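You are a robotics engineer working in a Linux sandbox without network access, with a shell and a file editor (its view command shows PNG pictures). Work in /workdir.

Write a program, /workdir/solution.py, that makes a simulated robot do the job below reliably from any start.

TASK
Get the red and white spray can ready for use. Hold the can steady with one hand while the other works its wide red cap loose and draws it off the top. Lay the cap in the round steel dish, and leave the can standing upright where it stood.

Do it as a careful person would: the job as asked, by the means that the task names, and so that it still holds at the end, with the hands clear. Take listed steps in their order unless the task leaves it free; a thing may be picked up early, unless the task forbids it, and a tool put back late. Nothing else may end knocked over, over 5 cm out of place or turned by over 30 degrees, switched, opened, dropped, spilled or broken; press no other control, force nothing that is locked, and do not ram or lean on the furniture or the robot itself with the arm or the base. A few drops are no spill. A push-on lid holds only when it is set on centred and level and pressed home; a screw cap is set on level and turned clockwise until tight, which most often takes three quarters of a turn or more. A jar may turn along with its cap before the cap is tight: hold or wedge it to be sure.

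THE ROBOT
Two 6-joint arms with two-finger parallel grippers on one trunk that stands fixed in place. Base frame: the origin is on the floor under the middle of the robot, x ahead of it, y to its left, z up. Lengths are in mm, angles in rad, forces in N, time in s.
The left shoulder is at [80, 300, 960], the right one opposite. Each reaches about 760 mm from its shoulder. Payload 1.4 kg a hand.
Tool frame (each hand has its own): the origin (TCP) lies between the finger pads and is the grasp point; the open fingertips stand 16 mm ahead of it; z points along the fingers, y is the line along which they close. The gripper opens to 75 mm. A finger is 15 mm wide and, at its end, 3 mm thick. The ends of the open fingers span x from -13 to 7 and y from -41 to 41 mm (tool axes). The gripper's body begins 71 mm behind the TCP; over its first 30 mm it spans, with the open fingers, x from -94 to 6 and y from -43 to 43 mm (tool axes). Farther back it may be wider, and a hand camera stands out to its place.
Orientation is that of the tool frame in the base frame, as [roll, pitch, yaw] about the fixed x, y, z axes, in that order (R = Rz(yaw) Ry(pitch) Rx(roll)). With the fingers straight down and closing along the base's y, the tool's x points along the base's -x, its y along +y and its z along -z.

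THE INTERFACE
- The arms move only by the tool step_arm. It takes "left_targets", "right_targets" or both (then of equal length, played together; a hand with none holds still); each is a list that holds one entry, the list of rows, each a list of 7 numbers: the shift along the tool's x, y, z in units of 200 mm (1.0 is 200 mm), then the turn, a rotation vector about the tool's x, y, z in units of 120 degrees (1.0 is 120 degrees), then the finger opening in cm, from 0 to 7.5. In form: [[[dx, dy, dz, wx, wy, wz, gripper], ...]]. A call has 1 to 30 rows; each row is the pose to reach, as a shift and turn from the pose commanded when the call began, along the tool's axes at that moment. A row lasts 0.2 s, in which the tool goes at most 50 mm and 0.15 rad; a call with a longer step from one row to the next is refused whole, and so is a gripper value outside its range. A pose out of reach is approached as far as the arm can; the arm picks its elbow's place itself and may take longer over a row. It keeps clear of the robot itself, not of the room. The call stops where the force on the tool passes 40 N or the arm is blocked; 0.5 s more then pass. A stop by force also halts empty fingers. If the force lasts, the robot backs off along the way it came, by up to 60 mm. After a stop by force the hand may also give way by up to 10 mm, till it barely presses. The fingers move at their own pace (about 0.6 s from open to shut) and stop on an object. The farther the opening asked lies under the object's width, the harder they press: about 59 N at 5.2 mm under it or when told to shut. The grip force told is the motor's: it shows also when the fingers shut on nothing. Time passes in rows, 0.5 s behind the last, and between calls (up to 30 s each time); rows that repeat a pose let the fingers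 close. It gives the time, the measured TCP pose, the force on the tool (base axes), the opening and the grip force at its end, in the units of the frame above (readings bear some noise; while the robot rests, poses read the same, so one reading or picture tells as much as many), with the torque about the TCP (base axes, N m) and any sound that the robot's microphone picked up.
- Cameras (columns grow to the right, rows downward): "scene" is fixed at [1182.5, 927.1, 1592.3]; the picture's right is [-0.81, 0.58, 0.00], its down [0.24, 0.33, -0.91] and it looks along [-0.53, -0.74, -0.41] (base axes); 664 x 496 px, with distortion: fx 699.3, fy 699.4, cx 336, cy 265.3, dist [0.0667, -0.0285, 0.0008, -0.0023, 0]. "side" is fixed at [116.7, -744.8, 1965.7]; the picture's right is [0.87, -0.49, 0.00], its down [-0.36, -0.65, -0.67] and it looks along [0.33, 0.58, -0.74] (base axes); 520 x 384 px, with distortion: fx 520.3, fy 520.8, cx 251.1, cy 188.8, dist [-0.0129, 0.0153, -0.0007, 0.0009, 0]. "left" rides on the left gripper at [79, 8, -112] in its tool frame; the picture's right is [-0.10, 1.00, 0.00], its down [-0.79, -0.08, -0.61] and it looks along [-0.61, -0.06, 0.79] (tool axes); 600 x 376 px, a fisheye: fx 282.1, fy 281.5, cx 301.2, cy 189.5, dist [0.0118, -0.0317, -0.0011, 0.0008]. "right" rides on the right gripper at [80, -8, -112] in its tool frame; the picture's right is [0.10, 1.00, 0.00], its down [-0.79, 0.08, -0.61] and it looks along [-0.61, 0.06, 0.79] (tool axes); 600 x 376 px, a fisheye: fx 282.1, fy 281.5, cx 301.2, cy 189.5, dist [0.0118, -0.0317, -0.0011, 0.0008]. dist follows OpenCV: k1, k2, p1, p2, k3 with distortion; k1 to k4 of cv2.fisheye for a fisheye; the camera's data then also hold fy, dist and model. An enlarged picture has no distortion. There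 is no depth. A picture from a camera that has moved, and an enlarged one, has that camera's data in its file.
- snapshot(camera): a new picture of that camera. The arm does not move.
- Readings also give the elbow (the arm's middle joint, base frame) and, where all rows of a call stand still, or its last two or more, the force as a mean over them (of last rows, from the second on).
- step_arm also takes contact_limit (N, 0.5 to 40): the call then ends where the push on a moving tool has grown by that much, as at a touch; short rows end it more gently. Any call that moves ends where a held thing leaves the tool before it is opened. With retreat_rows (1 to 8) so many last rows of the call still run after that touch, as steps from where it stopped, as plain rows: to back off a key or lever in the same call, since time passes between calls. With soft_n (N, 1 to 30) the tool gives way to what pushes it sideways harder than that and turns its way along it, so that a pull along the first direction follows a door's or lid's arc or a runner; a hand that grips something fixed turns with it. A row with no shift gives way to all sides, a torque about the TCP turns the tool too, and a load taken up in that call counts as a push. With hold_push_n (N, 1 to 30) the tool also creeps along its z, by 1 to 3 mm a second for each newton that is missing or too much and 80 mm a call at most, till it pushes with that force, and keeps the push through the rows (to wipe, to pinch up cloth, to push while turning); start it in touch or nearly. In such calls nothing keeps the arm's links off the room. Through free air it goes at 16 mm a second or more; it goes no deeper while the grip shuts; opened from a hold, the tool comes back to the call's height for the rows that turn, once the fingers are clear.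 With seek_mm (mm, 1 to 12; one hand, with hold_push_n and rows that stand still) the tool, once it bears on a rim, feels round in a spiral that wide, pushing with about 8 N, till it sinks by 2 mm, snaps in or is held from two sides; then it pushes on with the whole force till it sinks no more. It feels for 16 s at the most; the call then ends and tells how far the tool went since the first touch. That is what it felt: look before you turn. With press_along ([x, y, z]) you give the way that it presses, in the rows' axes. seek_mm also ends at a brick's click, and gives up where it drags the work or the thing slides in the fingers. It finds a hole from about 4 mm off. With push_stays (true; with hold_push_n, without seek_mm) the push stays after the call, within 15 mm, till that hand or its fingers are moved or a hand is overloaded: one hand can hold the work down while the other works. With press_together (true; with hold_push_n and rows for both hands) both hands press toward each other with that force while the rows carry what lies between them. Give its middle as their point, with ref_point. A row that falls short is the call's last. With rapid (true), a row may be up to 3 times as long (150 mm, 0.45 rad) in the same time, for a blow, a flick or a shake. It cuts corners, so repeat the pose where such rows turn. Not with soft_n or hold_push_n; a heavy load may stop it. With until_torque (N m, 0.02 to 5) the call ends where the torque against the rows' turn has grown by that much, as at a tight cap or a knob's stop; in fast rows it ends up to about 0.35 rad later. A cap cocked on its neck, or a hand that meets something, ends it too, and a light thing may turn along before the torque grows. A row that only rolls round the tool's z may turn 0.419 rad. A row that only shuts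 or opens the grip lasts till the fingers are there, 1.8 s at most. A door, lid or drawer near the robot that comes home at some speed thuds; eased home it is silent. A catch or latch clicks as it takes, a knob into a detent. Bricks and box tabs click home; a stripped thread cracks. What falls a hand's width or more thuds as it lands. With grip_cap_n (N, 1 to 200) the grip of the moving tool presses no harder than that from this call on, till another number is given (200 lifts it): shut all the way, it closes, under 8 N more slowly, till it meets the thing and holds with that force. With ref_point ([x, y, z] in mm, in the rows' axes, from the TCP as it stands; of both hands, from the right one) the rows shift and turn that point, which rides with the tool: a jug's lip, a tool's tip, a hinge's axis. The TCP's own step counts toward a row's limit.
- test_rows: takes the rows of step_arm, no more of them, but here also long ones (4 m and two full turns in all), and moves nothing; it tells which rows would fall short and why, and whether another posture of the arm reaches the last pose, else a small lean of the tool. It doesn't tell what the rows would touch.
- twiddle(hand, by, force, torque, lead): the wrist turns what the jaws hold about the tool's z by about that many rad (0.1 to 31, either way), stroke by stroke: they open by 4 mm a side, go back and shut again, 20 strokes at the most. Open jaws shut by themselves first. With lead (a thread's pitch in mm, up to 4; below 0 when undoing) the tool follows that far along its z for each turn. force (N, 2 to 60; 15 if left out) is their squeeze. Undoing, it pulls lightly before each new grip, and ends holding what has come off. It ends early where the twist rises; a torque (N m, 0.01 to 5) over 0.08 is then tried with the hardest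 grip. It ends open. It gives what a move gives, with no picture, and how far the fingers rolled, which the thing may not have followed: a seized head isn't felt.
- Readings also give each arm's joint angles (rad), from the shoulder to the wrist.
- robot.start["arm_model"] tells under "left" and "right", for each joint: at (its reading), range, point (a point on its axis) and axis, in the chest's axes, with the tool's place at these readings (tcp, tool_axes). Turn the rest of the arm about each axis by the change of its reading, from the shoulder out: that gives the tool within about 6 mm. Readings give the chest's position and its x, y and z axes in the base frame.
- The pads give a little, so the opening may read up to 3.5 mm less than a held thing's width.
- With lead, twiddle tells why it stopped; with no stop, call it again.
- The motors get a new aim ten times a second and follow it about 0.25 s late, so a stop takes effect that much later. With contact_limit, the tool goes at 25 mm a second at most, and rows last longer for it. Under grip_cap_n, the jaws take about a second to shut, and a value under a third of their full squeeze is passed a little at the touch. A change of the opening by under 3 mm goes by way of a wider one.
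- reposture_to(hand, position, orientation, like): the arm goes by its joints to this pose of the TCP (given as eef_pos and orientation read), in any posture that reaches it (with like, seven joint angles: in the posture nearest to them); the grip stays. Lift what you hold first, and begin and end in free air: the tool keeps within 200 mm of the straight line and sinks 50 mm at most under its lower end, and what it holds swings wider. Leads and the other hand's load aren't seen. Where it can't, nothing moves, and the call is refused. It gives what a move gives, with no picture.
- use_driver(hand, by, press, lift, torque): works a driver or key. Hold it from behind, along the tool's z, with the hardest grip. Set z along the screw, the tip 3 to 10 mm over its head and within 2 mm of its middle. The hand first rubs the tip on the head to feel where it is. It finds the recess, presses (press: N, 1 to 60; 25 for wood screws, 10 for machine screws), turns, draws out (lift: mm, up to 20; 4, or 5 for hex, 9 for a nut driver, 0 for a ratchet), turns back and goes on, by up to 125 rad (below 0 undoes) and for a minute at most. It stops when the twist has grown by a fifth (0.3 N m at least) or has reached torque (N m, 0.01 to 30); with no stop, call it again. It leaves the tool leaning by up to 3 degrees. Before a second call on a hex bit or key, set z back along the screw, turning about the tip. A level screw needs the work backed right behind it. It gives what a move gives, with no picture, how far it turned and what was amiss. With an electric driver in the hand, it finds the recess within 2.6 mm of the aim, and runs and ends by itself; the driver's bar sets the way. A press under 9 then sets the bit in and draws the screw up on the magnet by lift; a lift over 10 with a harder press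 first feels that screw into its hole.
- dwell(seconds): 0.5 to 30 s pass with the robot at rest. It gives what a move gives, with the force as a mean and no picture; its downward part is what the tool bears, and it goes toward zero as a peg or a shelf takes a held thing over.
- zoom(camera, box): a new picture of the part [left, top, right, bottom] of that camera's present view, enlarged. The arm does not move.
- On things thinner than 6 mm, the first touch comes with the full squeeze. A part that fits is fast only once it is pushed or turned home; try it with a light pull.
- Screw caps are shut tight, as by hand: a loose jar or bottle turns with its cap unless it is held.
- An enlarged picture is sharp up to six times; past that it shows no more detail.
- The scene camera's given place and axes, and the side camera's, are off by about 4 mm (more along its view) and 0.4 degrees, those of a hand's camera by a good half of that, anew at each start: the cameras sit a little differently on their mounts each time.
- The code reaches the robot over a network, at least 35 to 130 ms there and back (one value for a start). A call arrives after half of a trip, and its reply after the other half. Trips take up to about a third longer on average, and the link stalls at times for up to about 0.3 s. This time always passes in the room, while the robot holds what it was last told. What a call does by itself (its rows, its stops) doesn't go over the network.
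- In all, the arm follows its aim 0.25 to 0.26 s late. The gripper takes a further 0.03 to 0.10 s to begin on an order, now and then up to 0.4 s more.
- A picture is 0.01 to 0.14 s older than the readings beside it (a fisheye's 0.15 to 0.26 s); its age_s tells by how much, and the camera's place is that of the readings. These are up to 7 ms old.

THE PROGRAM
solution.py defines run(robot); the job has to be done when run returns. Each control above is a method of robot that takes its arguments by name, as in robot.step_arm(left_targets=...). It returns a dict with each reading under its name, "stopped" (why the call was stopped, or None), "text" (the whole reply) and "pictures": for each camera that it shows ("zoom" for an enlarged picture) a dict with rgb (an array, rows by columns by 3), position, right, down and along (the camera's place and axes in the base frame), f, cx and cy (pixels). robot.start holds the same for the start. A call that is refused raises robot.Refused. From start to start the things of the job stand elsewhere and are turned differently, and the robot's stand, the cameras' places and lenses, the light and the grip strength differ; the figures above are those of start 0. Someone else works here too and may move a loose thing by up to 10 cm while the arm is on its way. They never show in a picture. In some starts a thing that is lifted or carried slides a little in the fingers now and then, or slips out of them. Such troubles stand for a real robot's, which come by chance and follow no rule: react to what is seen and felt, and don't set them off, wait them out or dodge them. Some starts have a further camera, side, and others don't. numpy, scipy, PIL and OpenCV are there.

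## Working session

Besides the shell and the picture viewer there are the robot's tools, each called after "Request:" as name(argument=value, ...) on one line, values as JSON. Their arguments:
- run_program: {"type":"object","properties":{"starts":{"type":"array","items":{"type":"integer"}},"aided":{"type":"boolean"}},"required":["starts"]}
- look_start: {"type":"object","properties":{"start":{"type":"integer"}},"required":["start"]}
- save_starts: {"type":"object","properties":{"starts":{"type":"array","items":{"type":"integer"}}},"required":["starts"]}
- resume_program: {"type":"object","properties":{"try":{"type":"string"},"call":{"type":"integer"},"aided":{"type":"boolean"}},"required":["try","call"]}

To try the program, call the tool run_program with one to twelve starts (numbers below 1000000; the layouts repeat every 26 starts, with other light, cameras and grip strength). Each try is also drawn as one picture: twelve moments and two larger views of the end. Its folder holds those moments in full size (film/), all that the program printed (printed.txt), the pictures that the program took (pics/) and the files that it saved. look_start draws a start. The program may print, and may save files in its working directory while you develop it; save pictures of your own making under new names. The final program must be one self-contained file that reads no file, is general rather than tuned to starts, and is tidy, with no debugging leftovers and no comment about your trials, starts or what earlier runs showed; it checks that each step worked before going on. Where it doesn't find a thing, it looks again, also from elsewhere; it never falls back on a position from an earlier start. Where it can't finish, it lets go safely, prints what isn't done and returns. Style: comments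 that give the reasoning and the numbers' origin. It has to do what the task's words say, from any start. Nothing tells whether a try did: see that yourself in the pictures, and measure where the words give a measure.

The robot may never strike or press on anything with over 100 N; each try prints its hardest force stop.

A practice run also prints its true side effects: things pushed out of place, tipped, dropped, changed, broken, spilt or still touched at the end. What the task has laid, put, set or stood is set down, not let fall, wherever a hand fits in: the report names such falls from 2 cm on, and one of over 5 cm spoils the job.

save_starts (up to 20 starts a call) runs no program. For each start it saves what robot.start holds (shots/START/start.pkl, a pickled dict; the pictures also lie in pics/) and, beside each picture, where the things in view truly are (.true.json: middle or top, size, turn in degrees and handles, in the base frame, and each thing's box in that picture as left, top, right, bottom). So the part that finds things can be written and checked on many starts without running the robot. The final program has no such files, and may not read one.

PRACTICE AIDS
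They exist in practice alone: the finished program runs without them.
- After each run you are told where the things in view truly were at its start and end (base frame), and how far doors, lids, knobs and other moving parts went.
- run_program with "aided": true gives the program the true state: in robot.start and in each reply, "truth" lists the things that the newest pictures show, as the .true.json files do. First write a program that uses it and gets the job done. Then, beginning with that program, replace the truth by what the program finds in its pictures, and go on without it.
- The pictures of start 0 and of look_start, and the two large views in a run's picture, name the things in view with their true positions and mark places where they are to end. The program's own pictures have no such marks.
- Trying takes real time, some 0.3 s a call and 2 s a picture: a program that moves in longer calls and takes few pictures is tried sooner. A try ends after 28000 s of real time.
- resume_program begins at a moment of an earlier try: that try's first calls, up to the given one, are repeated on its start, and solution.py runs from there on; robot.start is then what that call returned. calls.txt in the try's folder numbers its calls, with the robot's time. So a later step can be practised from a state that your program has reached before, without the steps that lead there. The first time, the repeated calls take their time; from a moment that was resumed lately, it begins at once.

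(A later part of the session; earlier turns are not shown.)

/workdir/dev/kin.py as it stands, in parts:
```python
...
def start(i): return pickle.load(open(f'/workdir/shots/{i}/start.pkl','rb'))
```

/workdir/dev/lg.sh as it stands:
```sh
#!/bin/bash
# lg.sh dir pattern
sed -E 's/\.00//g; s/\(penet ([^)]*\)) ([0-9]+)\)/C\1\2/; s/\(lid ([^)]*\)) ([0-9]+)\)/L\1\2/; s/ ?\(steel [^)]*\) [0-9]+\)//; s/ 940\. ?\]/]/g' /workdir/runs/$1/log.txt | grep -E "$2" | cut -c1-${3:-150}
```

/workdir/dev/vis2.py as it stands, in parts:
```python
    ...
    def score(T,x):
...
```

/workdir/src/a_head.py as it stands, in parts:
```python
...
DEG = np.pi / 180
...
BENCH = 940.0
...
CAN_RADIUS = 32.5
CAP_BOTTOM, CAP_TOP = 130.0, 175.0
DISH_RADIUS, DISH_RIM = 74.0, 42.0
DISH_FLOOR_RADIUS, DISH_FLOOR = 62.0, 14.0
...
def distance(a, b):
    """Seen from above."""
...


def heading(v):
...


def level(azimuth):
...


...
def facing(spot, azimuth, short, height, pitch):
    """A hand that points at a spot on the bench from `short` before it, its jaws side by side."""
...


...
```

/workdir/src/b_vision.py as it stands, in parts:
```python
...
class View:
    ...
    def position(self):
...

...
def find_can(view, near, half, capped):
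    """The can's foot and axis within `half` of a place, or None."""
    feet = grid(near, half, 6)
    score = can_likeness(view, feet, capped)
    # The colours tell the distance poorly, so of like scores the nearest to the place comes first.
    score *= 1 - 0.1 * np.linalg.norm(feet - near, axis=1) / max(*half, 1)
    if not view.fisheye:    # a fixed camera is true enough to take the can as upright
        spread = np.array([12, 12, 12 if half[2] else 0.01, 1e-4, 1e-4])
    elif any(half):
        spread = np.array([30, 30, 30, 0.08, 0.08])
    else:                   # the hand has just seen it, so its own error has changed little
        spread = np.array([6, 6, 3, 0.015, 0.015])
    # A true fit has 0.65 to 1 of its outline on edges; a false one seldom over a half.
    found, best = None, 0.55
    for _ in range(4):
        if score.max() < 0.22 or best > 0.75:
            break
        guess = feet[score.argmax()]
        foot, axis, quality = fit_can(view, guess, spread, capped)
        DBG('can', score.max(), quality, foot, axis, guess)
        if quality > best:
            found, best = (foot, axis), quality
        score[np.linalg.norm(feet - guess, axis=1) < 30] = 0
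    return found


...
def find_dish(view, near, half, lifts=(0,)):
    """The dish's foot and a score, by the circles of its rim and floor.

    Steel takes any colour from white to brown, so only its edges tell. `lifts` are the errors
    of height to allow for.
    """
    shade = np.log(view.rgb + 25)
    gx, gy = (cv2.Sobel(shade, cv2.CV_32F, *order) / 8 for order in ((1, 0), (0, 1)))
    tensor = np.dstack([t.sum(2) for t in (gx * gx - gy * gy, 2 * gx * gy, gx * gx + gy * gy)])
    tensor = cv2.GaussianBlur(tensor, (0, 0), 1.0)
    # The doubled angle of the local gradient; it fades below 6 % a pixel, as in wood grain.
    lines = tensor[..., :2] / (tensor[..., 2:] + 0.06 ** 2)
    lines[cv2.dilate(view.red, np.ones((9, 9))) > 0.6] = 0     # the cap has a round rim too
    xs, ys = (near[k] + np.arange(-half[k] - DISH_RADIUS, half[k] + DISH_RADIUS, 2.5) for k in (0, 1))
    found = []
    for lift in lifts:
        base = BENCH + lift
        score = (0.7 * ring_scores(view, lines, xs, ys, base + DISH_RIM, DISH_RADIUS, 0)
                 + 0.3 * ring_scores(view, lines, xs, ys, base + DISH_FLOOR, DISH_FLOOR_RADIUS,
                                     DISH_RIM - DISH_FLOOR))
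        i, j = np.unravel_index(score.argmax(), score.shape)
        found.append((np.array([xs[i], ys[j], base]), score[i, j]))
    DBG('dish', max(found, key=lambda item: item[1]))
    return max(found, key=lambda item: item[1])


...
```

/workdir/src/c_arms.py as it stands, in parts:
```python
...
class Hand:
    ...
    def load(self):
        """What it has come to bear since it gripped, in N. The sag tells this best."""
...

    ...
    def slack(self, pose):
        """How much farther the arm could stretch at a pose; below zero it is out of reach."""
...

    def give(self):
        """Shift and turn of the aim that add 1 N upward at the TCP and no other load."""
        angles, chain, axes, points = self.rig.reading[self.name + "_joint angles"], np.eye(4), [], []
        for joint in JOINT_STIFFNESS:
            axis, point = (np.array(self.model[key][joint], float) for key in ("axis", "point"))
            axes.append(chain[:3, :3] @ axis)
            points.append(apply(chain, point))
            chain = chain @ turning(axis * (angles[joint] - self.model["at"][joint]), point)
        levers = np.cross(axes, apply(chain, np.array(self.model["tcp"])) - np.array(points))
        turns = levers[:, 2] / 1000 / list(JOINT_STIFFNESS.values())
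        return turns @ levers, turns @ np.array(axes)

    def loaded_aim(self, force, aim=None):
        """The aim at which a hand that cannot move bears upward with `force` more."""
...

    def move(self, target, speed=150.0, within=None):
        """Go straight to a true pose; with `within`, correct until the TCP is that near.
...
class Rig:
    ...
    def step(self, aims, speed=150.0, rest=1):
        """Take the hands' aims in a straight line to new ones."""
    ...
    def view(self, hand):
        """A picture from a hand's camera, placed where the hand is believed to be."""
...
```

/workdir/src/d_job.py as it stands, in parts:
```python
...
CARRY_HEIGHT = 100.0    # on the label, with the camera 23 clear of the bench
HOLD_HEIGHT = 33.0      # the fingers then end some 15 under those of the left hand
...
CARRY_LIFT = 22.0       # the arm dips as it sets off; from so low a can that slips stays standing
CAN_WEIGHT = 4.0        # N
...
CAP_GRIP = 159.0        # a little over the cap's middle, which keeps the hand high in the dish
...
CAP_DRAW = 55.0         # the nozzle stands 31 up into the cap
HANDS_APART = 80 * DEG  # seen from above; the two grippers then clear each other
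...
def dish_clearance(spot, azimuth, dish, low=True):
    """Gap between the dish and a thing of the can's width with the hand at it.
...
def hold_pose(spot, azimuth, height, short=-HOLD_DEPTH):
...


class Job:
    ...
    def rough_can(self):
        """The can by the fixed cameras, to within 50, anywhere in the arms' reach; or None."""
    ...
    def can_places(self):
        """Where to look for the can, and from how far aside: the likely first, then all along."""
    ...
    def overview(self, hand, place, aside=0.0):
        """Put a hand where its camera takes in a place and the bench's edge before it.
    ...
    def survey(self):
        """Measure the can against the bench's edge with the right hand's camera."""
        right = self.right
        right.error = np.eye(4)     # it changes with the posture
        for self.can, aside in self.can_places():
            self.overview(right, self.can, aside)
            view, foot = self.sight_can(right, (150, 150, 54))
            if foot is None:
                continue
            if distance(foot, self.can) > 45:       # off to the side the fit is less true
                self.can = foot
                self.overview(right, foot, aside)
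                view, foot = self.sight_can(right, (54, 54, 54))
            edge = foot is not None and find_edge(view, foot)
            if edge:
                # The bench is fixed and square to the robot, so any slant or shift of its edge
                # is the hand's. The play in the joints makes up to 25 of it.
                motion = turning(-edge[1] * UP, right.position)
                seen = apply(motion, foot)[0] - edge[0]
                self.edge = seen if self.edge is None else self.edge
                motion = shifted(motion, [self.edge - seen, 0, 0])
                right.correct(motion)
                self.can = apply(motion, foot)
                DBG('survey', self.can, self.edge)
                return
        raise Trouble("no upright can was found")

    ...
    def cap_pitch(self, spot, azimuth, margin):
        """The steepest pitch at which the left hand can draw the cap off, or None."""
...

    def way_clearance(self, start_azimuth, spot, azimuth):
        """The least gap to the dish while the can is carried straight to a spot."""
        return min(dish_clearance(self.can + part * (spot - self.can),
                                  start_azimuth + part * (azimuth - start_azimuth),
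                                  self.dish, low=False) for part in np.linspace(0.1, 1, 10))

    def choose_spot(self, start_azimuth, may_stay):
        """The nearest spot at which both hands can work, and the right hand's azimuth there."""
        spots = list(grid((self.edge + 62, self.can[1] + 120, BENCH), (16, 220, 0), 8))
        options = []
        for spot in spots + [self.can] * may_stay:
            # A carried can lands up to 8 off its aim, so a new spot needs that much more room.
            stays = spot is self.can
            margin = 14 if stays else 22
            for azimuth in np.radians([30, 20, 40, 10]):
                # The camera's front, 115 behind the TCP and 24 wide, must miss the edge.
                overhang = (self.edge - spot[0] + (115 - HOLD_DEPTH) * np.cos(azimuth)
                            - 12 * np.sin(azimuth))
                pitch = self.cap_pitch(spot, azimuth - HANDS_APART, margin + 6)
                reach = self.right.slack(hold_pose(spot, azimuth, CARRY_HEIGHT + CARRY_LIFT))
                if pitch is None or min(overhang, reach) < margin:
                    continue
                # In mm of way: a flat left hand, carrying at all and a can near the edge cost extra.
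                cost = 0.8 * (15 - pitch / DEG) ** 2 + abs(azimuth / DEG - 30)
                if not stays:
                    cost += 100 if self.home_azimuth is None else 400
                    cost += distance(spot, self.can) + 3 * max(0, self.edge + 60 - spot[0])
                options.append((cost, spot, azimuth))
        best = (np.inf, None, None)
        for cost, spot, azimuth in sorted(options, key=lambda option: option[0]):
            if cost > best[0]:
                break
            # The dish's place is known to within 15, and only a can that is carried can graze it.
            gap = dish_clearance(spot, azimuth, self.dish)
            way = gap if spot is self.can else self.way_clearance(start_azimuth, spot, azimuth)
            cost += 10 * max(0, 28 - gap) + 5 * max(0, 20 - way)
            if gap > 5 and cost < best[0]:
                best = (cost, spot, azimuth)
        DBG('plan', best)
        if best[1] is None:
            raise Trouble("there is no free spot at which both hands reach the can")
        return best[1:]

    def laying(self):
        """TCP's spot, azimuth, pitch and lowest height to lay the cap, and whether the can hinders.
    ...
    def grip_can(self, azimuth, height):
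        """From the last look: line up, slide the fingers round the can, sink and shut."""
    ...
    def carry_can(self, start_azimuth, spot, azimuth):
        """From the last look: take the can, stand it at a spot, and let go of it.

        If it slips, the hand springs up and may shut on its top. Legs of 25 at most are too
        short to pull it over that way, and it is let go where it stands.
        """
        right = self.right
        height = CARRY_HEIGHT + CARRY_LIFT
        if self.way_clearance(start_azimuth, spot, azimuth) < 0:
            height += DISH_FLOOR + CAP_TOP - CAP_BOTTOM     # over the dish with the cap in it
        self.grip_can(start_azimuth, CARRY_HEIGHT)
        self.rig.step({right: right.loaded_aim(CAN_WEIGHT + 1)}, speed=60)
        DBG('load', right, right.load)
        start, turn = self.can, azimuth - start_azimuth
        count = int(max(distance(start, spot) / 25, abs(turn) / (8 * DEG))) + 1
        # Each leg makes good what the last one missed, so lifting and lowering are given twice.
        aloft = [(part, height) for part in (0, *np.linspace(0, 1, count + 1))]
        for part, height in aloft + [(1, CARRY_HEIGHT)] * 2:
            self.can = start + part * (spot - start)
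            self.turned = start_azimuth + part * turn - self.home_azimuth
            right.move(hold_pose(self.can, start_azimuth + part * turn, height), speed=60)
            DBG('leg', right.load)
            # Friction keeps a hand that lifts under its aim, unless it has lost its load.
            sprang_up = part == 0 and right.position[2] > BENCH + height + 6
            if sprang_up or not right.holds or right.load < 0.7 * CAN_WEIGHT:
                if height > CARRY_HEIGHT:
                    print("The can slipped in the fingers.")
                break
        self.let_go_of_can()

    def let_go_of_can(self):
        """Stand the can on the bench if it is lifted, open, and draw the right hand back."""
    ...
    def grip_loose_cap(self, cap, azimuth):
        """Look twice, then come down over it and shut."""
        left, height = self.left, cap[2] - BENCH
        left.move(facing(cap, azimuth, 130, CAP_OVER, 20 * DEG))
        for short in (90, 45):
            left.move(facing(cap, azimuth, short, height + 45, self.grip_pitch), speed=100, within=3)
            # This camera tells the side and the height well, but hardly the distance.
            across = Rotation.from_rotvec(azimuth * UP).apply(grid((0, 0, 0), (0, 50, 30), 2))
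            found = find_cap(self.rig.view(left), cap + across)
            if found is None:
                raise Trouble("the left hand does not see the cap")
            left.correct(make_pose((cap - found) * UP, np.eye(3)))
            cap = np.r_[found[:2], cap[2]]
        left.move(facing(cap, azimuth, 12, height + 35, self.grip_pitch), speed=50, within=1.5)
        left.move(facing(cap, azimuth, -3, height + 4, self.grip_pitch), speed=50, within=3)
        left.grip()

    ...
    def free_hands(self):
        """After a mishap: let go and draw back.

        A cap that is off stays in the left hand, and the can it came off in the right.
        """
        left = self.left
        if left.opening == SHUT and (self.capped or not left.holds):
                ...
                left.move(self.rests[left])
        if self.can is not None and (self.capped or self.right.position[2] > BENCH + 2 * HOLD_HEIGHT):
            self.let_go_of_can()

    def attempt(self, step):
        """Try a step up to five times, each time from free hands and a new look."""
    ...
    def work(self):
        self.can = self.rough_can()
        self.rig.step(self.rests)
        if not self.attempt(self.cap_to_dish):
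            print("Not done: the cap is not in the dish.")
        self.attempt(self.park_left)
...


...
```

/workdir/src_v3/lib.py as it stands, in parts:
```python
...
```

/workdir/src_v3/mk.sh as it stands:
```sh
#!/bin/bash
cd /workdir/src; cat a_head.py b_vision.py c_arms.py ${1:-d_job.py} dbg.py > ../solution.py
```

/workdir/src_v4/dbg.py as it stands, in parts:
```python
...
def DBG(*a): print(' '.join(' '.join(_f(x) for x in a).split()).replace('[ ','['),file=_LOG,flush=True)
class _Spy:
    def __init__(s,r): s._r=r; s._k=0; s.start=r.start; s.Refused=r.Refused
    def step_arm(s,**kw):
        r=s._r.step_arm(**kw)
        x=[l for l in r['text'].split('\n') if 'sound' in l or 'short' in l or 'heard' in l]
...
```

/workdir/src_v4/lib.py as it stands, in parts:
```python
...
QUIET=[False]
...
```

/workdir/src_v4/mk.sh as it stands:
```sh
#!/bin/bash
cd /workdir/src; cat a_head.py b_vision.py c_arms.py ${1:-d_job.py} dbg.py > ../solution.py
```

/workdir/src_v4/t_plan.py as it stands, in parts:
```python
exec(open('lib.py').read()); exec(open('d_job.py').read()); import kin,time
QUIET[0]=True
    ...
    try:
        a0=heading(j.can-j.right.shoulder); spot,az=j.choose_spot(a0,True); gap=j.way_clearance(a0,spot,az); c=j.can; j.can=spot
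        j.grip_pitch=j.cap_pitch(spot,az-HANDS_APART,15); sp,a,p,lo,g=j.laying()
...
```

```bash
cd /workdir/src && python - <<'EOF'
s=open('b_vision.py').read()
old=s[s.index("    if not view.fisheye:    # a fixed camera"):s.index("    for _ in range(4):\n        if score.max() < 0.22")]
new='''    # A true fit has 0.65 to 1 of its outline on edges; a false one seldom over a half.
    found, best = None, 0.55
    if not view.fisheye:    # a fixed camera is true enough to take the can as upright
        spread = np.array([12, 12, 12 if half[2] else 0.01, 1e-4, 1e-4])
    elif any(half):
        spread = np.array([30, 30, 30, 0.08, 0.08])
    else:   # just seen by this hand: little can have changed, and one white side may be lost
        spread, best = np.array([6, 6, 3, 0.015, 0.015]), 0.4
'''
s=s.replace(old,new)
open('b_vision.py','w').write(s)
EOF
./mk.sh; cd ..; dev/lg.sh 035_start128 'home|load|leg|TROUBLE|jaws|snap.*right' 130 | sed -n '18,200p' | cut -c1-120
```

```text
leg 3.76
leg 3.50
jaws t46 r [602.6 -40.5 1041.8] [30.2 8.7 -0.2] w74.9 F[-1 -2 1] lead[2 0 -5]
snap 12 right (C(598 -47 1021)0 L(598 -47 1093)0)
snap 15 right (C(598 -47 1021)0 L(598 -47 1093)0)
snap 16 right (C(598 -47 1021)0 L(598 -47 1093)0)
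snap 17 right (C(598 -47 1021)0 L(598 -47 1093)0)
jaws t68 r [605.6 -44.7 971.9] [30.1 9.9 0.1] w64.4 F[1 0 2] lead[0 -1 -6]
jaws t82 l [602.6 -45.7 1097.2] [-50. 9.9 0.2] w64.7 F[3 0 0] lead[-2 1 8]
jaws t103 l [636.3 143.8 987.5] [-15.2 30.6 -0.2] w74.9 F[-3 1 1] lead[-1 0 -12]
jaws t111 r [604.9 -43.1 972.3] [30.6 9.7 0.1] w74.9 F[-1 0 2] lead[0 -3 -7]
snap 24 right (C(597 -45 1021)0 L(632 143 977)0)
home [-39.99 201.1 0. ] [-42. 192.53 0. ] 24.44
snap 27 right (C(597 -45 1021)0 L(632 143 977)0)
snap 28 right (C(597 -45 1021)0 L(632 143 977)0)
snap 29 right (C(597 -45 1021)0 L(632 143 977)0)
jaws t128 r [602.9 -48.2 1039.4] [30.1 10.3 0.1] w64.4 F[-4 -2 1] lead[1 2 -3]
load t130 r [605.8 -46.9 1051.5] [30.1 9.3 0.2] w64.0 F[-3 -1 0] lead[2 2 26] 3.49
leg 4.68
leg 4.03
leg 3.60
leg 3.17
leg 2.79
jaws t141 r [618. -119.3 1063.2] [21.2 9.1 -0.2] w74.9 F[4 1 0] lead[-1 -4 -3]
snap 30 right (C(603 -114 1021)0 L(632 143 977)0)
home [-34.57 131.47 0. ] [-36. 124.24 0. ] 16.29
snap 33 right (C(603 -114 1021)0 L(632 143 977)0)
snap 34 right (C(603 -114 1021)0 L(632 143 977)0)
snap 35 right (C(603 -114 1021)0 L(632 143 977)0)
jaws t157 r [609.2 -117.1 1040.4] [21.6 10.1 0.1] w64.4 F[-4 -2 0] lead[2 1 -3]
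load t158 r [609.5 -117.4 1042.7] [21.7 10.5 0. ] w64.4 F[-3 -1 -3] lead[6 3 35] 4.72
leg 6.25
leg 6.48
leg 5.81
leg 5.67
leg 1.22
jaws t166 r [629.7 -180.9 1097.5] [13.8 4.2 -0. ] w74.9 F[2 1 0] lead[-1 -4 7]
snap 36 right (C(619 -169 1021)0 L(632 143 977)0)
home [-18.44 76.91 0. ] [-20. 71.01 0. ] 8.15
snap 39 right (C(619 -169 1021)0 L(632 143 977)0)
snap 40 right (C(619 -169 1021)0 L(632 143 977)0)
snap 41 right (C(619 -169 1021)0 L(632 143 977)0)
jaws t183 r [625.7 -171.7 1042.8] [13.8 9.7 0.2] w64.4 F[-4 -1 0] lead[2 0 -3]
load t185 r [625.8 -170.8 1044.8] [13.9 10.1 0.3] w64.4 F[-2 0 -2] lead[5 0 36] 4.75
leg 6.05
leg 6.22
leg 5.92
leg 0.98
jaws t191 r [640.2 -210.9 1101.9] [9.6 3.4 -0.2] w74.9 F[2 0 0] lead[-3 -1 5]
snap 42 right (C(629 -209 1021)0 L(632 143 977)0)
home [-8.26 36.67 0. ] [-10. 32.62 0. ] 4.07
snap 45 right (C(629 -209 1021)0 L(632 143 977)0)
snap 46 right (C(629 -209 1021)0 L(632 143 977)0)
snap 47 right (C(629 -209 1021)0 L(632 143 977)0)
jaws t207 r [635.4 -209.3 1042.6] [9.6 9.6 0.1] w64.4 F[-5 -1 -1] lead[2 0 -4]
load t209 r [635.8 -209.8 1045.9] [9.7 10. 0.2] w64.4 F[2 0 -2] lead[6 1 33] 4.59
leg 2.90
jaws t216 r [640.1 -208.3 1074.4] [9.7 7.4 -0.1] w74.9 F[1 1 2] lead[1 -1 -4]
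TROUBLE the can did not come to stand on its own place
snap 48 right (C(627 -208 1021)0 L(632 143 977)0)
home [-9.85 37.8 0. ] [-12. 32.66 0. ] 4.07
snap 51 right (C(627 -208 1021)0 L(632 143 977)0)
snap 52 right (C(627 -208 1021)0 L(632 143 977)0)
snap 53 right (C(627 -208 1021)0 L(632 143 977)0)
jaws t234 r [633.4 -209.2 1042. ] [9.4 9.8 0. ] w64.4 F[-4 -1 1] lead[2 1 -4]
load t235 r [632.9 -209. 1044.2] [9.5 10.3 0.1] w64.4 F[-3 -1 -4] lead[6 2 34] 4.73
leg 5.77
leg 6.44
leg 6.69
leg 6.58
leg 3.53
leg 3.21
jaws t247 r [644.7 -249.3 1044.9] [5.4 8.2 -0. ] w74.9 F[0 0 3] lead[1 -1 -4]
snap 54 right (C(638 -244 1021)0 L(632 143 977)0)
home [1.41 1.73 0. ] [0. -2.05 0. ] 0
```

```bash
cd /workdir; for d in runs/03[345]_*; do echo -n "$d: "; grep '^move' $d/log.txt | grep ' r \[' | grep -c -- '-> \[[^]]* 1121\.'; done | grep -v ': 0'; for s in 034_start306 034_start332 035_start410 035_start436; do echo $s; grep '^plan' runs/$s/log.txt;  done; dev/lg.sh 035_start436 '^move.* r .*w6|leg' 130 | head -34
```

```text
runs/034_start332: 1
runs/035_start410: 13
runs/035_start436: 1
034_start306
plan (501.06 [627.11 65.67 940. ] 0.70)
plan (801.06 [627.11 65.67 940. ] 0.70)
plan (10.00 [631.11 67.3 940. ] 0.70)
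034_start332
plan (551.77 [631.35 77.4 940. ] 0.70)
plan (821.16 [631.35 61.4 940. ] 0.52)
plan (744.48 [631.35 79.88 940. ] 0.70)
plan (756.94 [631.35 79.88 940. ] 0.70)
plan (10.00 [633.35 83.2 940. ] 0.70)
035_start410
plan (510.50 [631.75 64.82 940. ] 0.52)
plan (808.68 [631.75 64.82 940. ] 0.52)
plan (53.48 [635.75 60.86 940. ] 0.70)
035_start436
plan (527.46 [633.08 62.14 940. ] 0.52)
plan (827.46 [633.08 62.14 940. ] 0.52)
plan (77.37 [639.08 59.83 940. ] 0.70)
move t24 r [659.1 -209.1 1053.5] [8.6 10.7 0.1] w65.2 F[-3 0 -5] lead[5 2 44] -> [658. -209.4 1062. ] [8.6 10. 0. ]
leg 5.71
move t25 r [659.8 -209.4 1057.3] [8.5 10.7 0.1] w65.2 F[1 0 -4] lead[3 2 49] -> [658. -209.4 1062. ] [8.6 10. 0. ]
leg 6.26
move t26 r [656. -185.9 1058.5] [10.5 10.5 0.1] w65.2 F[3 -1 -4] lead[3 3 52] -> [656. -184.6 1062. ] [10.6 10. 0. ]
leg 6.66
move t28 r [652.3 -158.4 1065.7] [12.9 9.6 0. ] w65.2 F[-1 0 -4] lead[5 2 48] -> [654. -159.8 1062. ] [12.5 10. 0. ]
leg 6.17
move t29 r [649.8 -135.9 1075.9] [14.3 8.5 -0.2] w65.2 F[-5 -2 -4] lead[7 3 35] -> [652. -134.9 1062. ] [14.4 10. 0. ]
leg 4.48
move t30 r [650.2 -112. 1062. ] [16.3 9.8 -0.2] w65.2 F[-6 -3 -5] lead[6 4 35] -> [650. -110.1 1062. ] [16.4 10. -0. ]
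leg 4.46
move t32 r [649.9 -84.4 1063. ] [18.3 9.8 -0. ] w65.2 F[-5 -3 -4] lead[4 4 34] -> [647.9 -85.3 1062. ] [18.3 10. -0. ]
leg 4.27
move t33 r [644.8 -61.4 1060.6] [20.3 10.4 -0.1] w65.2 F[-5 -3 -5] lead[6 5 35] -> [645.9 -60.5 1062. ] [20.3 10. 0. ]
leg 4.41
move t34 r [643.4 -34.8 1062.9] [22. 9.8 -0. ] w65.2 F[-7 -3 -4] lead[6 4 34] -> [643.9 -35.6 1062. ] [22.2 10. 0. ]
leg 4.22
move t36 r [642.5 -12.3 1061.2] [24.2 10. 0.1] w65.2 F[-3 -2 -3] lead[5 5 35] -> [641.8 -10.8 1062. ] [24.2 10. 0. ]
leg 4.25
move t37 r [640.7 14.6 1063.3] [26.2 9.9 0.1] w65.2 F[-7 -5 -5] lead[5 4 34] -> [639.8 14. 1062. ] [26.1 10. 0. ]
leg 4.03
move t38 r [637.8 39.2 1061.3] [27.9 10.1 0. ] w65.2 F[-7 -5 -4] lead[4 4 34] -> [637.7 38.8 1062. ] [28.1 10. -0. ]
leg 4.04
move t40 r [636.7 63.2 1059.7] [29.9 9.8 -0. ] w65.2 F[-7 -6 -6] lead[3 5 37] -> [635.7 63.6 1062. ] [30. 10. 0.]
leg 4.20
move t41 r [636.1 63.9 1047. ] [30. 10.1 -0.1] w65.2 F[1 0 0] lead[3 4 30] -> [635.7 63.6 1040. ] [30. 10. 0.]
leg 3.48
move t42 r [637.1 64. 1045.5] [30. 9.2 -0.1] w65.2 F[1 1 0] lead[2 4 24] -> [635.7 63.6 1040. ] [30. 10. 0.]
leg 2.89
move t121 r [644.3 56.9 1127.9] [30.3 10. 0.3] w65.2 F[-11 -7 -8] lead[3 0 34] -> [643.7 55.7 1121. ] [30. 10. 0.]
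leg 4.06
move t161 r [631.5 45.5 1053.9] [29.9 11.2 0.1] w65.3 F[-2 -1 -4] lead[4 1 46] -> [631.7 45.5 1062. ] [30. 10. 0.]
leg 5.64
```

```bash
cd /workdir/src && python t_plan.py > /tmp/plan_old.txt; python - <<'EOF'
s=open('d_job.py').read()
old=s[s.index("    def way_clearance(self"):s.index("    def choose_spot(self")]
new='''    def way(self, start_azimuth, spot, azimuth):
        """The can's places and the hand's azimuths on the way to a spot, from leg to leg.

        The way bends by up to 20 round the dish, but keeps the can's whole foot over the bench.
        """
        count = int(max(distance(self.can, spot) / 25, abs(azimuth - start_azimuth) / (8 * DEG)))
        places = np.linspace(self.can, spot, count + 2)
        for place in places[1:-1]:
            gap = distance(place, self.dish) - DISH_RADIUS - CAN_RADIUS
            place += np.clip(20 - gap, 0, 20) * level(heading(place - self.dish))
            place[0] = max(place[0], self.edge + 40)
        return list(zip(places, np.linspace(start_azimuth, azimuth, count + 2)))

    def way_clearance(self, way):
        return min(dish_clearance(*stop, self.dish, low=False) for stop in way[1:])

'''
s=s.replace(old,new)
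old=s[s.index("            gap = dish_clearance(spot, azimuth, self.dish)\n"):s.index("            if gap > 5 and cost < best[0]:")]
new='''            gap = dish_clearance(spot, azimuth, self.dish)
            cost += 10 * max(0, 28 - gap)
            if spot is not self.can:
                cost += 5 * max(0, 20 - self.way_clearance(self.way(start_azimuth, spot, azimuth)))
'''
s=s.replace(old,new)
old=s[s.index("        right = self.right\n        height = CARRY_HEIGHT + CARRY_LIFT"):s.index("            if sprang_up or not right.holds")]
new='''        right, way = self.right, self.way(start_azimuth, spot, azimuth)
        height = CARRY_HEIGHT + CARRY_LIFT
        if self.way_clearance(way) < 0:
            height += DISH_FLOOR + CAP_TOP - CAP_BOTTOM     # over the dish with the cap in it
        self.grip_can(start_azimuth, CARRY_HEIGHT)
        self.rig.step({right: right.loaded_aim(CAN_WEIGHT + 1)}, speed=60)
        DBG('load', right, right.load)
        # Each leg makes good what the last one missed, so lifting and lowering are given twice.
        legs = [(*stop, height) for stop in way[:1] + way] + [(*way[-1], CARRY_HEIGHT)] * 2
        for leg, (self.can, azimuth, height) in enumerate(legs):
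            self.turned = azimuth - self.home_azimuth
            right.move(hold_pose(self.can, azimuth, height), speed=60)
            DBG('leg', right.load)
            # Friction keeps a hand that lifts under its aim, unless it has lost its load.
            sprang_up = leg < 2 and right.position[2] > BENCH + height + 6
'''
s=s.replace(old,new)
open('d_job.py','w').write(s)
for f in ('t_plan.py','t_plan2.py'):
    t=open(f).read().replace("j.way_clearance(a0,spot,az)","j.way_clearance(j.way(a0,spot,az))"); open(f,'w').write(t)
EOF
python t_plan.py > /tmp/plan_new.txt; diff /tmp/plan_old.txt /tmp/plan_new.txt | cut -c1-70; cat t_plan2.py
```

```text
17c17
< 16 [624. -28.] -> [592. -28.] e+62 az 30 p 15 gap 44  lay 5 az -17 p
---
> 16 [624. -28.] -> [592. -28.] e+62 az 30 p 15 gap 45  lay 5 az -17 p
21c21
< 20 [ 649. -210.] -> [626.  62.] e+46 az 40 p 15 gap 3  lay -27 az -2
---
> 20 [ 649. -210.] -> [634.  70.] e+54 az 30 p 10 gap 18  lay -25 az -
exec(open('lib.py').read()); exec(open('d_job.py').read()); import kin,time
QUIET[0]=True
class Rb: pass
for i in (3,6,8,9,12,14,16,19,20,23,25):
    r=Rb(); r.start=kin.start(i); T=kin.truth(i); out=[]
    for dx,dy in ((-10,0),(0,0),(8,-6),(8,6),(16,-6),(16,6),(24,-6)):
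        j=Job(r); o=np.array([dx,dy,0.])
        d=T.get('steel parts dish') or T['parts dish']; j.dish=np.r_[np.array(d.get('centre',d.get('top')),float)[:2],BENCH]+o; j.can=np.r_[T['lid']['centre'][:2],BENCH]+o; j.edge=EDGE[i]+dx
        try:
            a0=heading(j.can-j.right.shoulder); spot,az=j.choose_spot(a0,True); gap=j.way_clearance(az if spot is j.can else a0,spot,az); c=j.can
            s='S' if spot is c else '%.0f'%(spot[1]-dy)
            out.append("%s/w%.0f/g%.0f"%(s,gap,dish_clearance(spot,az,j.dish)))
            j.can=spot; j.grip_pitch=j.cap_pitch(spot,az-HANDS_APART,15); pass
        except Trouble as e: out.append('FAIL('+str(e)[:12]+')')
    print(i,' '.join(out))
```

```bash
cd /workdir/src && sed -i 's/j.way_clearance(az if spot is j.can else a0,spot,az)/j.way_clearance(j.way(az if spot is j.can else a0,spot,az))/' t_plan2.py && python t_plan2.py && python - <<'EOF'
s=open('d_job.py').read()
s=s.replace('''        for leg, (self.can, azimuth, height) in enumerate(legs):
            self.turned = azimuth - self.home_azimuth
            right.move(hold_pose(self.can, azimuth, height), speed=60)
''','''        for leg, (place, azimuth, height) in enumerate(legs):
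            self.can, self.turned = place, azimuth - self.home_azimuth
            right.move(hold_pose(place, azimuth, height), speed=60)
''')
s=s.replace('''        for self.can, aside in self.can_places():
            self.overview(right, self.can, aside)
''','''        for place, aside in self.can_places():
            self.can = place
            self.overview(right, place, aside)
''')
open('d_job.py','w').write(s)
EOF
./mk.sh
```

```text
3 -82/w43/g32 -74/w35/g28 -74/w37/g32 -74/w35/g28 -82/w43/g36 -74/w37/g32 -74/w35/g28
6 -142/w72/g59 -126/w56/g44 -110/w40/g28 -126/w56/g44 -110/w42/g31 -110/w40/g28 -110/w42/g36
8 -71/w54/g48 -55/w39/g36 -63/w50/g50 -71/w57/g57 -47/w37/g37 -63/w50/g50 -47/w41/g41
9 -10/w47/g44 -2/w43/g42 -10/w47/g44 6/w35/g35 6/w32/g31 -26/w65/g62 6/w35/g35
12 S/w75/g61 -165/w45/g33 -157/w37/g30 -165/w45/g33 -157/w39/g33 -157/w37/g30 -149/w31/g26
14 -182/w37/g33 -174/w30/g28 -182/w37/g33 -174/w30/g28 -174/w30/g28 -166/w23/g23 -166/w23/g23
16 -20/w41/g31 -28/w45/g38 -28/w45/g38 -28/w45/g38 -28/w46/g41 -28/w45/g38 -28/w46/g46
19 S/w133/g123 S/w133/g123 -10/w45/g43 S/w133/g127 6/w31/g30 -26/w63/g61 6/w34/g34
20 70/w18/g31 70/w18/g30 70/w18/g31 70/w18/g31 70/w18/g31 70/w18/g31 62/w18/g31
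23 -69/w59/g45 -53/w43/g30 -61/w52/g43 -61/w52/g40 -45/w36/g28 -61/w52/g43 -45/w38/g32
25 S/w118/g107 S/w118/g112 -10/w40/g38 S/w118/g112 -10/w43/g43 -26/w58/g56 6/w29/g29
```

Request:
run_program(starts=[410,436,488,514,540,326,315], aided=true)

```text
start 410: the program ran to its end; ended at 185 s after 148 calls; force stops 0; side effects: none; picture: runs/036_start410/film.png
truly, at the start (base frame, mm): penetrating oil can middle [649.0, -210.0, 1021.0], turned -148.0 degrees; parts dish top [744.0, -34.0, 954.0], turned -85.0 degrees; lid middle [649.0, -210.0, 1093.0], turned -148.0 degrees; steel parts dish middle [744.0, -34.0, 961.0], turned -85.0 degrees
truly, at the end (base frame, mm): penetrating oil can middle [654.0, -210.0, 1021.0], turned -147.0 degrees; parts dish top [744.0, -34.0, 954.0], turned -85.0 degrees; lid middle [722.0, -26.0, 977.0], turned -105.0 degrees; steel parts dish middle [744.0, -34.0, 961.0], turned -85.0 degrees
truly, parts that move: hex cover bolt turns from 0 (shut) to 180 (open) degrees: 0 at the start, 0 to 0 on the way, 0 at the end; shaft handwheel turns from 0 (shut) to 360 (open) degrees: -0 at the start, -0 to -0 on the way, -0 at the end; gearbox cover slides from -1 (shut) to 1 (open) mm: 0 at the start, 0 to 0 on the way, 0 at the end; slotted cover screw turns from 0 (shut) to 360 (open) degrees: 0 at the start, 0 to 0 on the way, 0 at the end; socket cap screw turns from 0 (shut) to 360 (open) degrees: 0 at the start, 0 to 0 on the way, 0 at the end

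start 436: the program ran to its end; ended at 192 s after 167 calls; force stops 0; side effects: none; picture: runs/036_start436/film.png
truly, at the start (base frame, mm): penetrating oil can middle [649.0, -210.0, 1021.0], turned -148.0 degrees; parts dish top [744.0, -34.0, 954.0], turned -85.0 degrees; lid middle [649.0, -210.0, 1093.0], turned -148.0 degrees; steel parts dish middle [744.0, -34.0, 961.0], turned -85.0 degrees
truly, at the end (base frame, mm): penetrating oil can middle [650.0, -211.0, 1021.0], turned -145.0 degrees; parts dish top [744.0, -34.0, 954.0], turned -85.0 degrees; lid middle [720.0, -22.0, 977.0], turned -98.0 degrees; steel parts dish middle [744.0, -34.0, 961.0], turned -85.0 degrees
truly, parts that move: hex cover bolt turns from 0 (shut) to 180 (open) degrees: 0 at the start, 0 to 0 on the way, 0 at the end; shaft handwheel turns from 0 (shut) to 360 (open) degrees: -0 at the start, -0 to -0 on the way, -0 at the end; gearbox cover slides from -1 (shut) to 1 (open) mm: 0 at the start, 0 to 0 on the way, 0 at the end; slotted cover screw turns from 0 (shut) to 360 (open) degrees: 0 at the start, 0 to 0 on the way, 0 at the end; socket cap screw turns from 0 (shut) to 360 (open) degrees: 0 at the start, 0 to 0 on the way, 0 at the end

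start 488: the program ran to its end; ended at 178 s after 138 calls; force stops 0; side effects: none; picture: runs/036_start488/film.png
truly, at the start (base frame, mm): penetrating oil can middle [649.0, -210.0, 1021.0], turned -148.0 degrees; parts dish top [744.0, -34.0, 954.0], turned -85.0 degrees; lid middle [649.0, -210.0, 1093.0], turned -148.0 degrees; steel parts dish middle [744.0, -34.0, 961.0], turned -85.0 degrees
truly, at the end (base frame, mm): penetrating oil can middle [650.0, -213.0, 1021.0], turned -148.0 degrees; parts dish top [744.0, -34.0, 954.0], turned -85.0 degrees; lid middle [721.0, -19.0, 977.0], turned -110.0 degrees; steel parts dish middle [744.0, -34.0, 961.0], turned -85.0 degrees
truly, parts that move: hex cover bolt turns from 0 (shut) to 180 (open) degrees: 0 at the start, 0 to 0 on the way, 0 at the end; shaft handwheel turns from 0 (shut) to 360 (open) degrees: -0 at the start, -0 to -0 on the way, -0 at the end; gearbox cover slides from -1 (shut) to 1 (open) mm: 0 at the start, 0 to 0 on the way, 0 at the end; slotted cover screw turns from 0 (shut) to 360 (open) degrees: 0 at the start, 0 to 0 on the way, 0 at the end; socket cap screw turns from 0 (shut) to 360 (open) degrees: 0 at the start, 0 to 0 on the way, 0 at the end

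start 514: the program ran to its end; ended at 184 s after 145 calls; force stops 0; side effects: none; picture: runs/036_start514/film.png
truly, at the start (base frame, mm): penetrating oil can middle [649.0, -210.0, 1021.0], turned -148.0 degrees; parts dish top [744.0, -34.0, 954.0], turned -85.0 degrees; lid middle [649.0, -210.0, 1093.0], turned -148.0 degrees; steel parts dish middle [744.0, -34.0, 961.0], turned -85.0 degrees
truly, at the end (base frame, mm): penetrating oil can middle [654.0, -202.0, 1021.0], turned -153.0 degrees; parts dish top [744.0, -34.0, 954.0], turned -85.0 degrees; lid middle [718.0, -23.0, 977.0], turned -100.0 degrees; steel parts dish middle [744.0, -34.0, 961.0], turned -85.0 degrees
truly, parts that move: hex cover bolt turns from 0 (shut) to 180 (open) degrees: 0 at the start, 0 to 0 on the way, 0 at the end; shaft handwheel turns from 0 (shut) to 360 (open) degrees: -0 at the start, -0 to -0 on the way, -0 at the end; gearbox cover slides from -1 (shut) to 1 (open) mm: 0 at the start, 0 to 0 on the way, 0 at the end; slotted cover screw turns from 0 (shut) to 360 (open) degrees: 0 at the start, 0 to 0 on the way, 0 at the end; socket cap screw turns from 0 (shut) to 360 (open) degrees: 0 at the start, 0 to 0 on the way, 0 at the end

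start 540: the program ran to its end; ended at 177 s after 144 calls; force stops 0; side effects: none; picture: runs/036_start540/film.png
truly, at the start (base frame, mm): penetrating oil can middle [649.0, -210.0, 1021.0], turned -148.0 degrees; parts dish top [744.0, -34.0, 954.0], turned -85.0 degrees; lid middle [649.0, -210.0, 1093.0], turned -148.0 degrees; steel parts dish middle [744.0, -34.0, 961.0], turned -85.0 degrees
truly, at the end (base frame, mm): penetrating oil can middle [655.0, -210.0, 1021.0], turned -151.0 degrees; parts dish top [744.0, -34.0, 954.0], turned -85.0 degrees; lid middle [719.0, -21.0, 977.0], turned -103.0 degrees; steel parts dish middle [744.0, -34.0, 961.0], turned -85.0 degrees
truly, parts that move: hex cover bolt turns from 0 (shut) to 180 (open) degrees: 0 at the start, 0 to 0 on the way, 0 at the end; shaft handwheel turns from 0 (shut) to 360 (open) degrees: -0 at the start, -0 to -0 on the way, -0 at the end; gearbox cover slides from -1 (shut) to 1 (open) mm: 0 at the start, 0 to 0 on the way, 0 at the end; slotted cover screw turns from 0 (shut) to 360 (open) degrees: 0 at the start, 0 to 0 on the way, 0 at the end; socket cap screw turns from 0 (shut) to 360 (open) degrees: 0 at the start, 0 to 0 on the way, 0 at the end

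start 326: the program ran to its end; ended at 148 s after 122 calls; force stops 0; side effects: none; picture: runs/036_start326/film.png
truly, at the start (base frame, mm): penetrating oil can middle [597.0, -222.0, 1021.0], turned -125.0 degrees; parts dish top [595.0, -56.0, 954.0], turned 64.0 degrees; lid middle [597.0, -222.0, 1093.0], turned -125.0 degrees; steel parts dish middle [595.0, -56.0, 961.0], turned 64.0 degrees
truly, at the end (base frame, mm): penetrating oil can middle [603.0, -220.0, 1021.0], turned -123.0 degrees; parts dish top [595.0, -56.0, 954.0], turned 64.0 degrees; lid middle [587.0, -50.0, 977.0], turned -80.0 degrees; steel parts dish middle [595.0, -56.0, 961.0], turned 64.0 degrees; orange flat screwdriver middle [780.0, -252.0, 953.0], turned -86.0 degrees
truly, parts that move: hex cover bolt turns from 0 (shut) to 180 (open) degrees: 0 at the start, 0 to 0 on the way, 0 at the end; shaft handwheel turns from 0 (shut) to 360 (open) degrees: -0 at the start, -0 to -0 on the way, -0 at the end; gearbox cover slides from -1 (shut) to 1 (open) mm: 0 at the start, 0 to 0 on the way, 0 at the end; slotted cover screw turns from 0 (shut) to 360 (open) degrees: 0 at the start, 0 to 0 on the way, 0 at the end; socket cap screw turns from 0 (shut) to 360 (open) degrees: 0 at the start, 0 to 0 on the way, 0 at the end; filler pipe turns from 0 (shut) to 180 (open) degrees: 0 at the start, 0 to 0 on the way, 0 at the end

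start 315: the program ran to its end; ended at 165 s after 137 calls; force stops 0; side effects: none; picture: runs/036_start315/film.png
truly, at the start (base frame, mm): penetrating oil can middle [676.0, -162.0, 1021.0], turned -124.0 degrees; parts dish top [613.0, 65.0, 954.0], turned -24.0 degrees; steel parts dish middle [613.0, 65.0, 961.0], turned -24.0 degrees; lid middle [676.0, -162.0, 1093.0], turned -124.0 degrees
truly, at the end (base frame, mm): penetrating oil can middle [686.0, -163.0, 1021.0], turned -125.0 degrees; parts dish top [613.0, 65.0, 954.0], turned -24.0 degrees; lid middle [615.0, 65.0, 977.0], turned -73.0 degrees; steel parts dish middle [613.0, 65.0, 961.0], turned -24.0 degrees; orange flat screwdriver middle [830.0, -202.0, 953.0], turned -86.0 degrees
truly, parts that move: shaft handwheel turns from 0 (shut) to 360 (open) degrees: -0 at the start, -0 to -0 on the way, -0 at the end; hex cover bolt turns from 0 (shut) to 180 (open) degrees: 0 at the start, 0 to 0 on the way, 0 at the end; gearbox cover slides from -1 (shut) to 1 (open) mm: 0 at the start, 0 to 0 on the way, 0 at the end; socket cap screw turns from 0 (shut) to 360 (open) degrees: 0 at the start, 0 to 0 on the way, 0 at the end; slotted cover screw turns from 0 (shut) to 360 (open) degrees: 0 at the start, 0 to 0 on the way, 0 at the end; filler pipe turns from 0 (shut) to 180 (open) degrees: 0 at the start, 0 to 0 on the way, 0 at the end
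```

```bash
cd /workdir/src && cat > t_mc.py <<'EOF'
exec(open('lib.py').read()); exec(open('d_job.py').read()); import kin,time,collections
from multiprocessing import Pool
QUIET[0]=True
class Rb: pass
r=Rb(); r.start=kin.start(0)
def one(k):
    rng=np.random.default_rng(k)
    while True:
        e=rng.choice([480,530,580],p=[.31,.5,.19]); c=np.array([e+40+150*rng.uniform()**1.6,rng.uniform(-290,-20),BENCH]); d=np.array([e+80+90*rng.uniform()**1.5,rng.uniform(-70,220),BENCH])
        if distance(c,d)>150 and d[1]-c[1]>130 and distance(c,(80,-300))<690 and min(distance(d,(80,-300)),distance(d,(80,300)))<730: break
    j=Job(r); j.can,j.dish,j.edge=c,d,e; tag='ok'
    try:
        a0=heading(c-j.right.shoulder); spot,az=j.choose_spot(a0,True)
        gap=dish_clearance(spot,az,d); w=99 if spot is c else j.way_clearance(j.way(a0,spot,az)); g0=dish_clearance(c,a0,d,False)
        j.can=spot; j.grip_pitch=j.cap_pitch(spot,az-HANDS_APART,15); sp,a,p,lo,g=j.laying()
        if g:
            j.can=c; g2=j.laying()[-1]
            if g2: tag='crowded'
        if w<0: tag='high'
        elif gap<15: tag='tight'
        elif p<27*DEG and tag=='ok': tag='flat'
    except Trouble as t: tag=str(t)[:22]; spot=c; gap=w=0
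    return tag,e,c[:2].round(),d[:2].round(),spot[:2].round(),round(gap),round(w)
R=Pool(2).map(one,range(500))
print(collections.Counter(x[0] for x in R))
for x in sorted(R,key=lambda x:x[0]):
    if x[0] not in('ok','flat'): print(*x)
EOF
time python t_mc.py
```

```text
Counter({'ok': 473, 'flat': 11, 'there is no free spot ': 6, 'high': 5, 'tight': 5})
high 530 [ 614. -264.] [623. -57.] [576.  72.] 17 -52
high 580 [ 621. -289.] [706. -58.] [626.  47.] 11 -20
high 580 [ 729. -259.] [703. -40.] [626.  77.] 19 -47
high 530 [ 632. -256.] [632. -59.] [576.  80.] 26 -54
high 530 [ 704. -275.] [636. -65.] [576.  61.] 18 -74
there is no free spot  580 [ 736. -271.] [674. -45.] [ 736. -271.] 0 0
there is no free spot  580 [ 692. -258.] [679.  -0.] [ 692. -258.] 0 0
there is no free spot  580 [ 766. -284.] [660. -33.] [ 766. -284.] 0 0
there is no free spot  530 [ 717. -268.] [617. -46.] [ 717. -268.] 0 0
there is no free spot  580 [ 653. -204.] [674.  11.] [ 653. -204.] 0 0
there is no free spot  580 [ 635. -252.] [660. -34.] [ 635. -252.] 0 0
tight 580 [ 703. -232.] [664.  39.] [626. -80.] 14 18
tight 530 [ 624. -270.] [611. -38.] [ 576. -150.] 7 11
tight 580 [ 720. -242.] [695.  10.] [626. -82.] 9 9
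tight 530 [ 575. -240.] [624. -40.] [ 576. -144.] 9 9
tight 580 [ 669. -235.] [663.  36.] [626. -83.] 14 18
real	3m20.012s
user	6m22.873s
sys	0m0.154s
```

```bash
cd /workdir/src && sed -i 's/spots = list(grid((self.edge + 62, self.can\[1\] + 120, BENCH), (16, 220, 0), 8))/spots = list(grid((self.edge + 62, self.can[1] + 160, BENCH), (16, 264, 0), 8))/' d_job.py && cat > t_mc2.py <<'EOF'
exec(open('lib.py').read()); exec(open('d_job.py').read()); import kin,time
QUIET[0]=True
class Rb: pass
r=Rb(); r.start=kin.start(0)
for e,c,d in ((580,(736,-271),(674,-45)),(580,(692,-258),(679,0)),(580,(766,-284),(660,-33)),(530,(717,-268),(617,-46)),(580,(653,-204),(674,11)),(580,(635,-252),(660,-34)),(530,(624,-270),(611,-38)),(580,(720,-242),(695,10))):
    j=Job(r); j.can,j.dish,j.edge=np.r_[c,BENCH],np.r_[d,BENCH],e
    try:
        a0=heading(j.can-j.right.shoulder); spot,az=j.choose_spot(a0,True); print(c,d,spot,az/DEG,dish_clearance(spot,az,j.dish),j.way_clearance(j.way(a0,spot,az)))
    except Trouble as t: print(c,d,t)
j.edge=580
for y in range(-140,160,20):
    s=np.array([626,y,BENCH]); print(y,[round(j.left.slack(facing(s,a*DEG-HANDS_APART,0,CAP_GRIP+CAP_DRAW,0))) for a in (30,40)],[round(j.right.slack(hold_pose(s,a*DEG,122))) for a in (30,40)])
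EOF
python t_mc2.py
```

```text
(736, -271) (674, -45) [626. 113. 940.] 29.999999999999996 26.085615441338973 -76.49921878051519
(692, -258) (679, 0) there is no free spot at which both hands reach the can
(766, -284) (660, -33) [626. 100. 940.] 20.0 7.027278882179559 -70.88204830251695
(717, -268) (617, -46) [608. 124. 940.] 20.0 27.921511715146067 -49.60418671363531
(653, -204) (674, 11) there is no free spot at which both hands reach the can
(635, -252) (660, -34) [626. 108. 940.] 29.999999999999996 5.040096866479388 -66.36303891287676
(624, -270) (611, -38) [ 576. -150.  940.] 40.0 7.255560771421116 10.84138229968147
(720, -242) (695, 10) [626. -82. 940.] 40.0 8.5 8.5
-140 [-3, 1] [120, 109]
-120 [6, 11] [116, 106]
-100 [16, 21] [112, 103]
-80 [24, 31] [107, 99]
-60 [32, 40] [101, 94]
-40 [40, 48] [94, 88]
-20 [47, 56] [87, 82]
0 [53, 63] [79, 75]
20 [59, 69] [70, 67]
40 [64, 75] [61, 59]
60 [68, 81] [51, 50]
80 [72, 85] [41, 40]
100 [75, 89] [30, 30]
120 [77, 92] [19, 20]
140 [79, 94] [7, 9]
```

```bash
cd /workdir/src && python t_plan.py > /tmp/plan_new2.txt; diff /tmp/plan_new.txt /tmp/plan_new2.txt; cat > final.sh <<'EOF'
#!/bin/bash
cd /workdir/src; cat a_head.py b_vision.py c_arms.py d_job.py | grep -v '^ *DBG(' > ../solution.py
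EOF
chmod +x final.sh && ./final.sh && cd .. && wc -l solution.py && awk 'length>100{print FILENAME": "FNR": "length}' solution.py; grep -n -i 'dbg\|truth\|trial\|start [0-9]\|layout' solution.py; python -m pyflakes solution.py 2>&1 | head; python - <<'EOF'
import ast,re
src=open('/workdir/solution.py').read(); t=ast.parse(src)
names=[n.name for n in ast.walk(t) if isinstance(n,(ast.FunctionDef,ast.ClassDef))]
for n in t.body:
    if isinstance(n,ast.Assign):
        names+=[x.id for x in ast.walk(n.targets[0]) if isinstance(x,ast.Name)]
print([n for n in names if len(re.findall(r'\b%s\b'%n,src))<2])
EOF
```

```text
1240 solution.py
solution.py: 386: 102
solution.py: 516: 102
solution.py: 882: 101
solution.py: 1137: 101
solution.py: 1212: 102
python3.13: No module named pyflakes
[]
```

```bash
cd /workdir && for n in 386 516 882 1137 1212; do sed -n "${n}p" solution.py; done; cd src && python - <<'EOF'
def sub(f,a,b):
    s=open(f).read(); assert s.count(a)==1,(f,a,s.count(a)); open(f,'w').write(s.replace(a,b))
sub('b_vision.py','''    xs, ys = (near[k] + np.arange(-half[k] - DISH_RADIUS, half[k] + DISH_RADIUS, 2.5) for k in (0, 1))
''','''    extent = np.add(half, DISH_RADIUS)
    xs, ys = (near[k] + np.arange(-extent[k], extent[k], 2.5) for k in (0, 1))
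''')
sub('c_arms.py','''        angles, chain, axes, points = self.rig.reading[self.name + "_joint angles"], np.eye(4), [], []
''','''        angles = self.rig.reading[self.name + "_joint angles"]
        chain, axes, points = np.eye(4), [], []
''')
sub('d_job.py','''                # In mm of way: a flat left hand, carrying at all and a can near the edge cost extra.
''','''                # In mm of way. A flat left hand, any carrying and a can near the edge cost extra.
''')
sub('d_job.py','''            left.move(facing(cap, azimuth, short, height + 45, self.grip_pitch), speed=100, within=3)
''','''            left.move(facing(cap, azimuth, short, height + 45, self.grip_pitch), within=3)
''')
sub('d_job.py','''        if self.can is not None and (self.capped or self.right.position[2] > BENCH + 2 * HOLD_HEIGHT):
            self.let_go_of_can()
''','''        carrying = self.right.position[2] > BENCH + 2 * HOLD_HEIGHT
        if self.can is not None and (self.capped or carrying):
            self.let_go_of_can()
''')
sub('d_job.py','''        self.can = self.rough_can()
        self.rig.step(self.rests)
        if not self.attempt(self.cap_to_dish):
''','''        self.can = self.rough_can()     # now, while the hands hang low and hide nothing
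        if not (self.attempt(lambda: self.rig.step(self.rests)) and self.attempt(self.cap_to_dish)):
''')
EOF
./final.sh; cd ..; awk 'length>100{print FILENAME": "FNR": "length}' solution.py
```

```text
    xs, ys = (near[k] + np.arange(-half[k] - DISH_RADIUS, half[k] + DISH_RADIUS, 2.5) for k in (0, 1))
        angles, chain, axes, points = self.rig.reading[self.name + "_joint angles"], np.eye(4), [], []
                # In mm of way: a flat left hand, carrying at all and a can near the edge cost extra.
            left.move(facing(cap, azimuth, short, height + 45, self.grip_pitch), speed=100, within=3)
        if self.can is not None and (self.capped or self.right.position[2] > BENCH + 2 * HOLD_HEIGHT):
```

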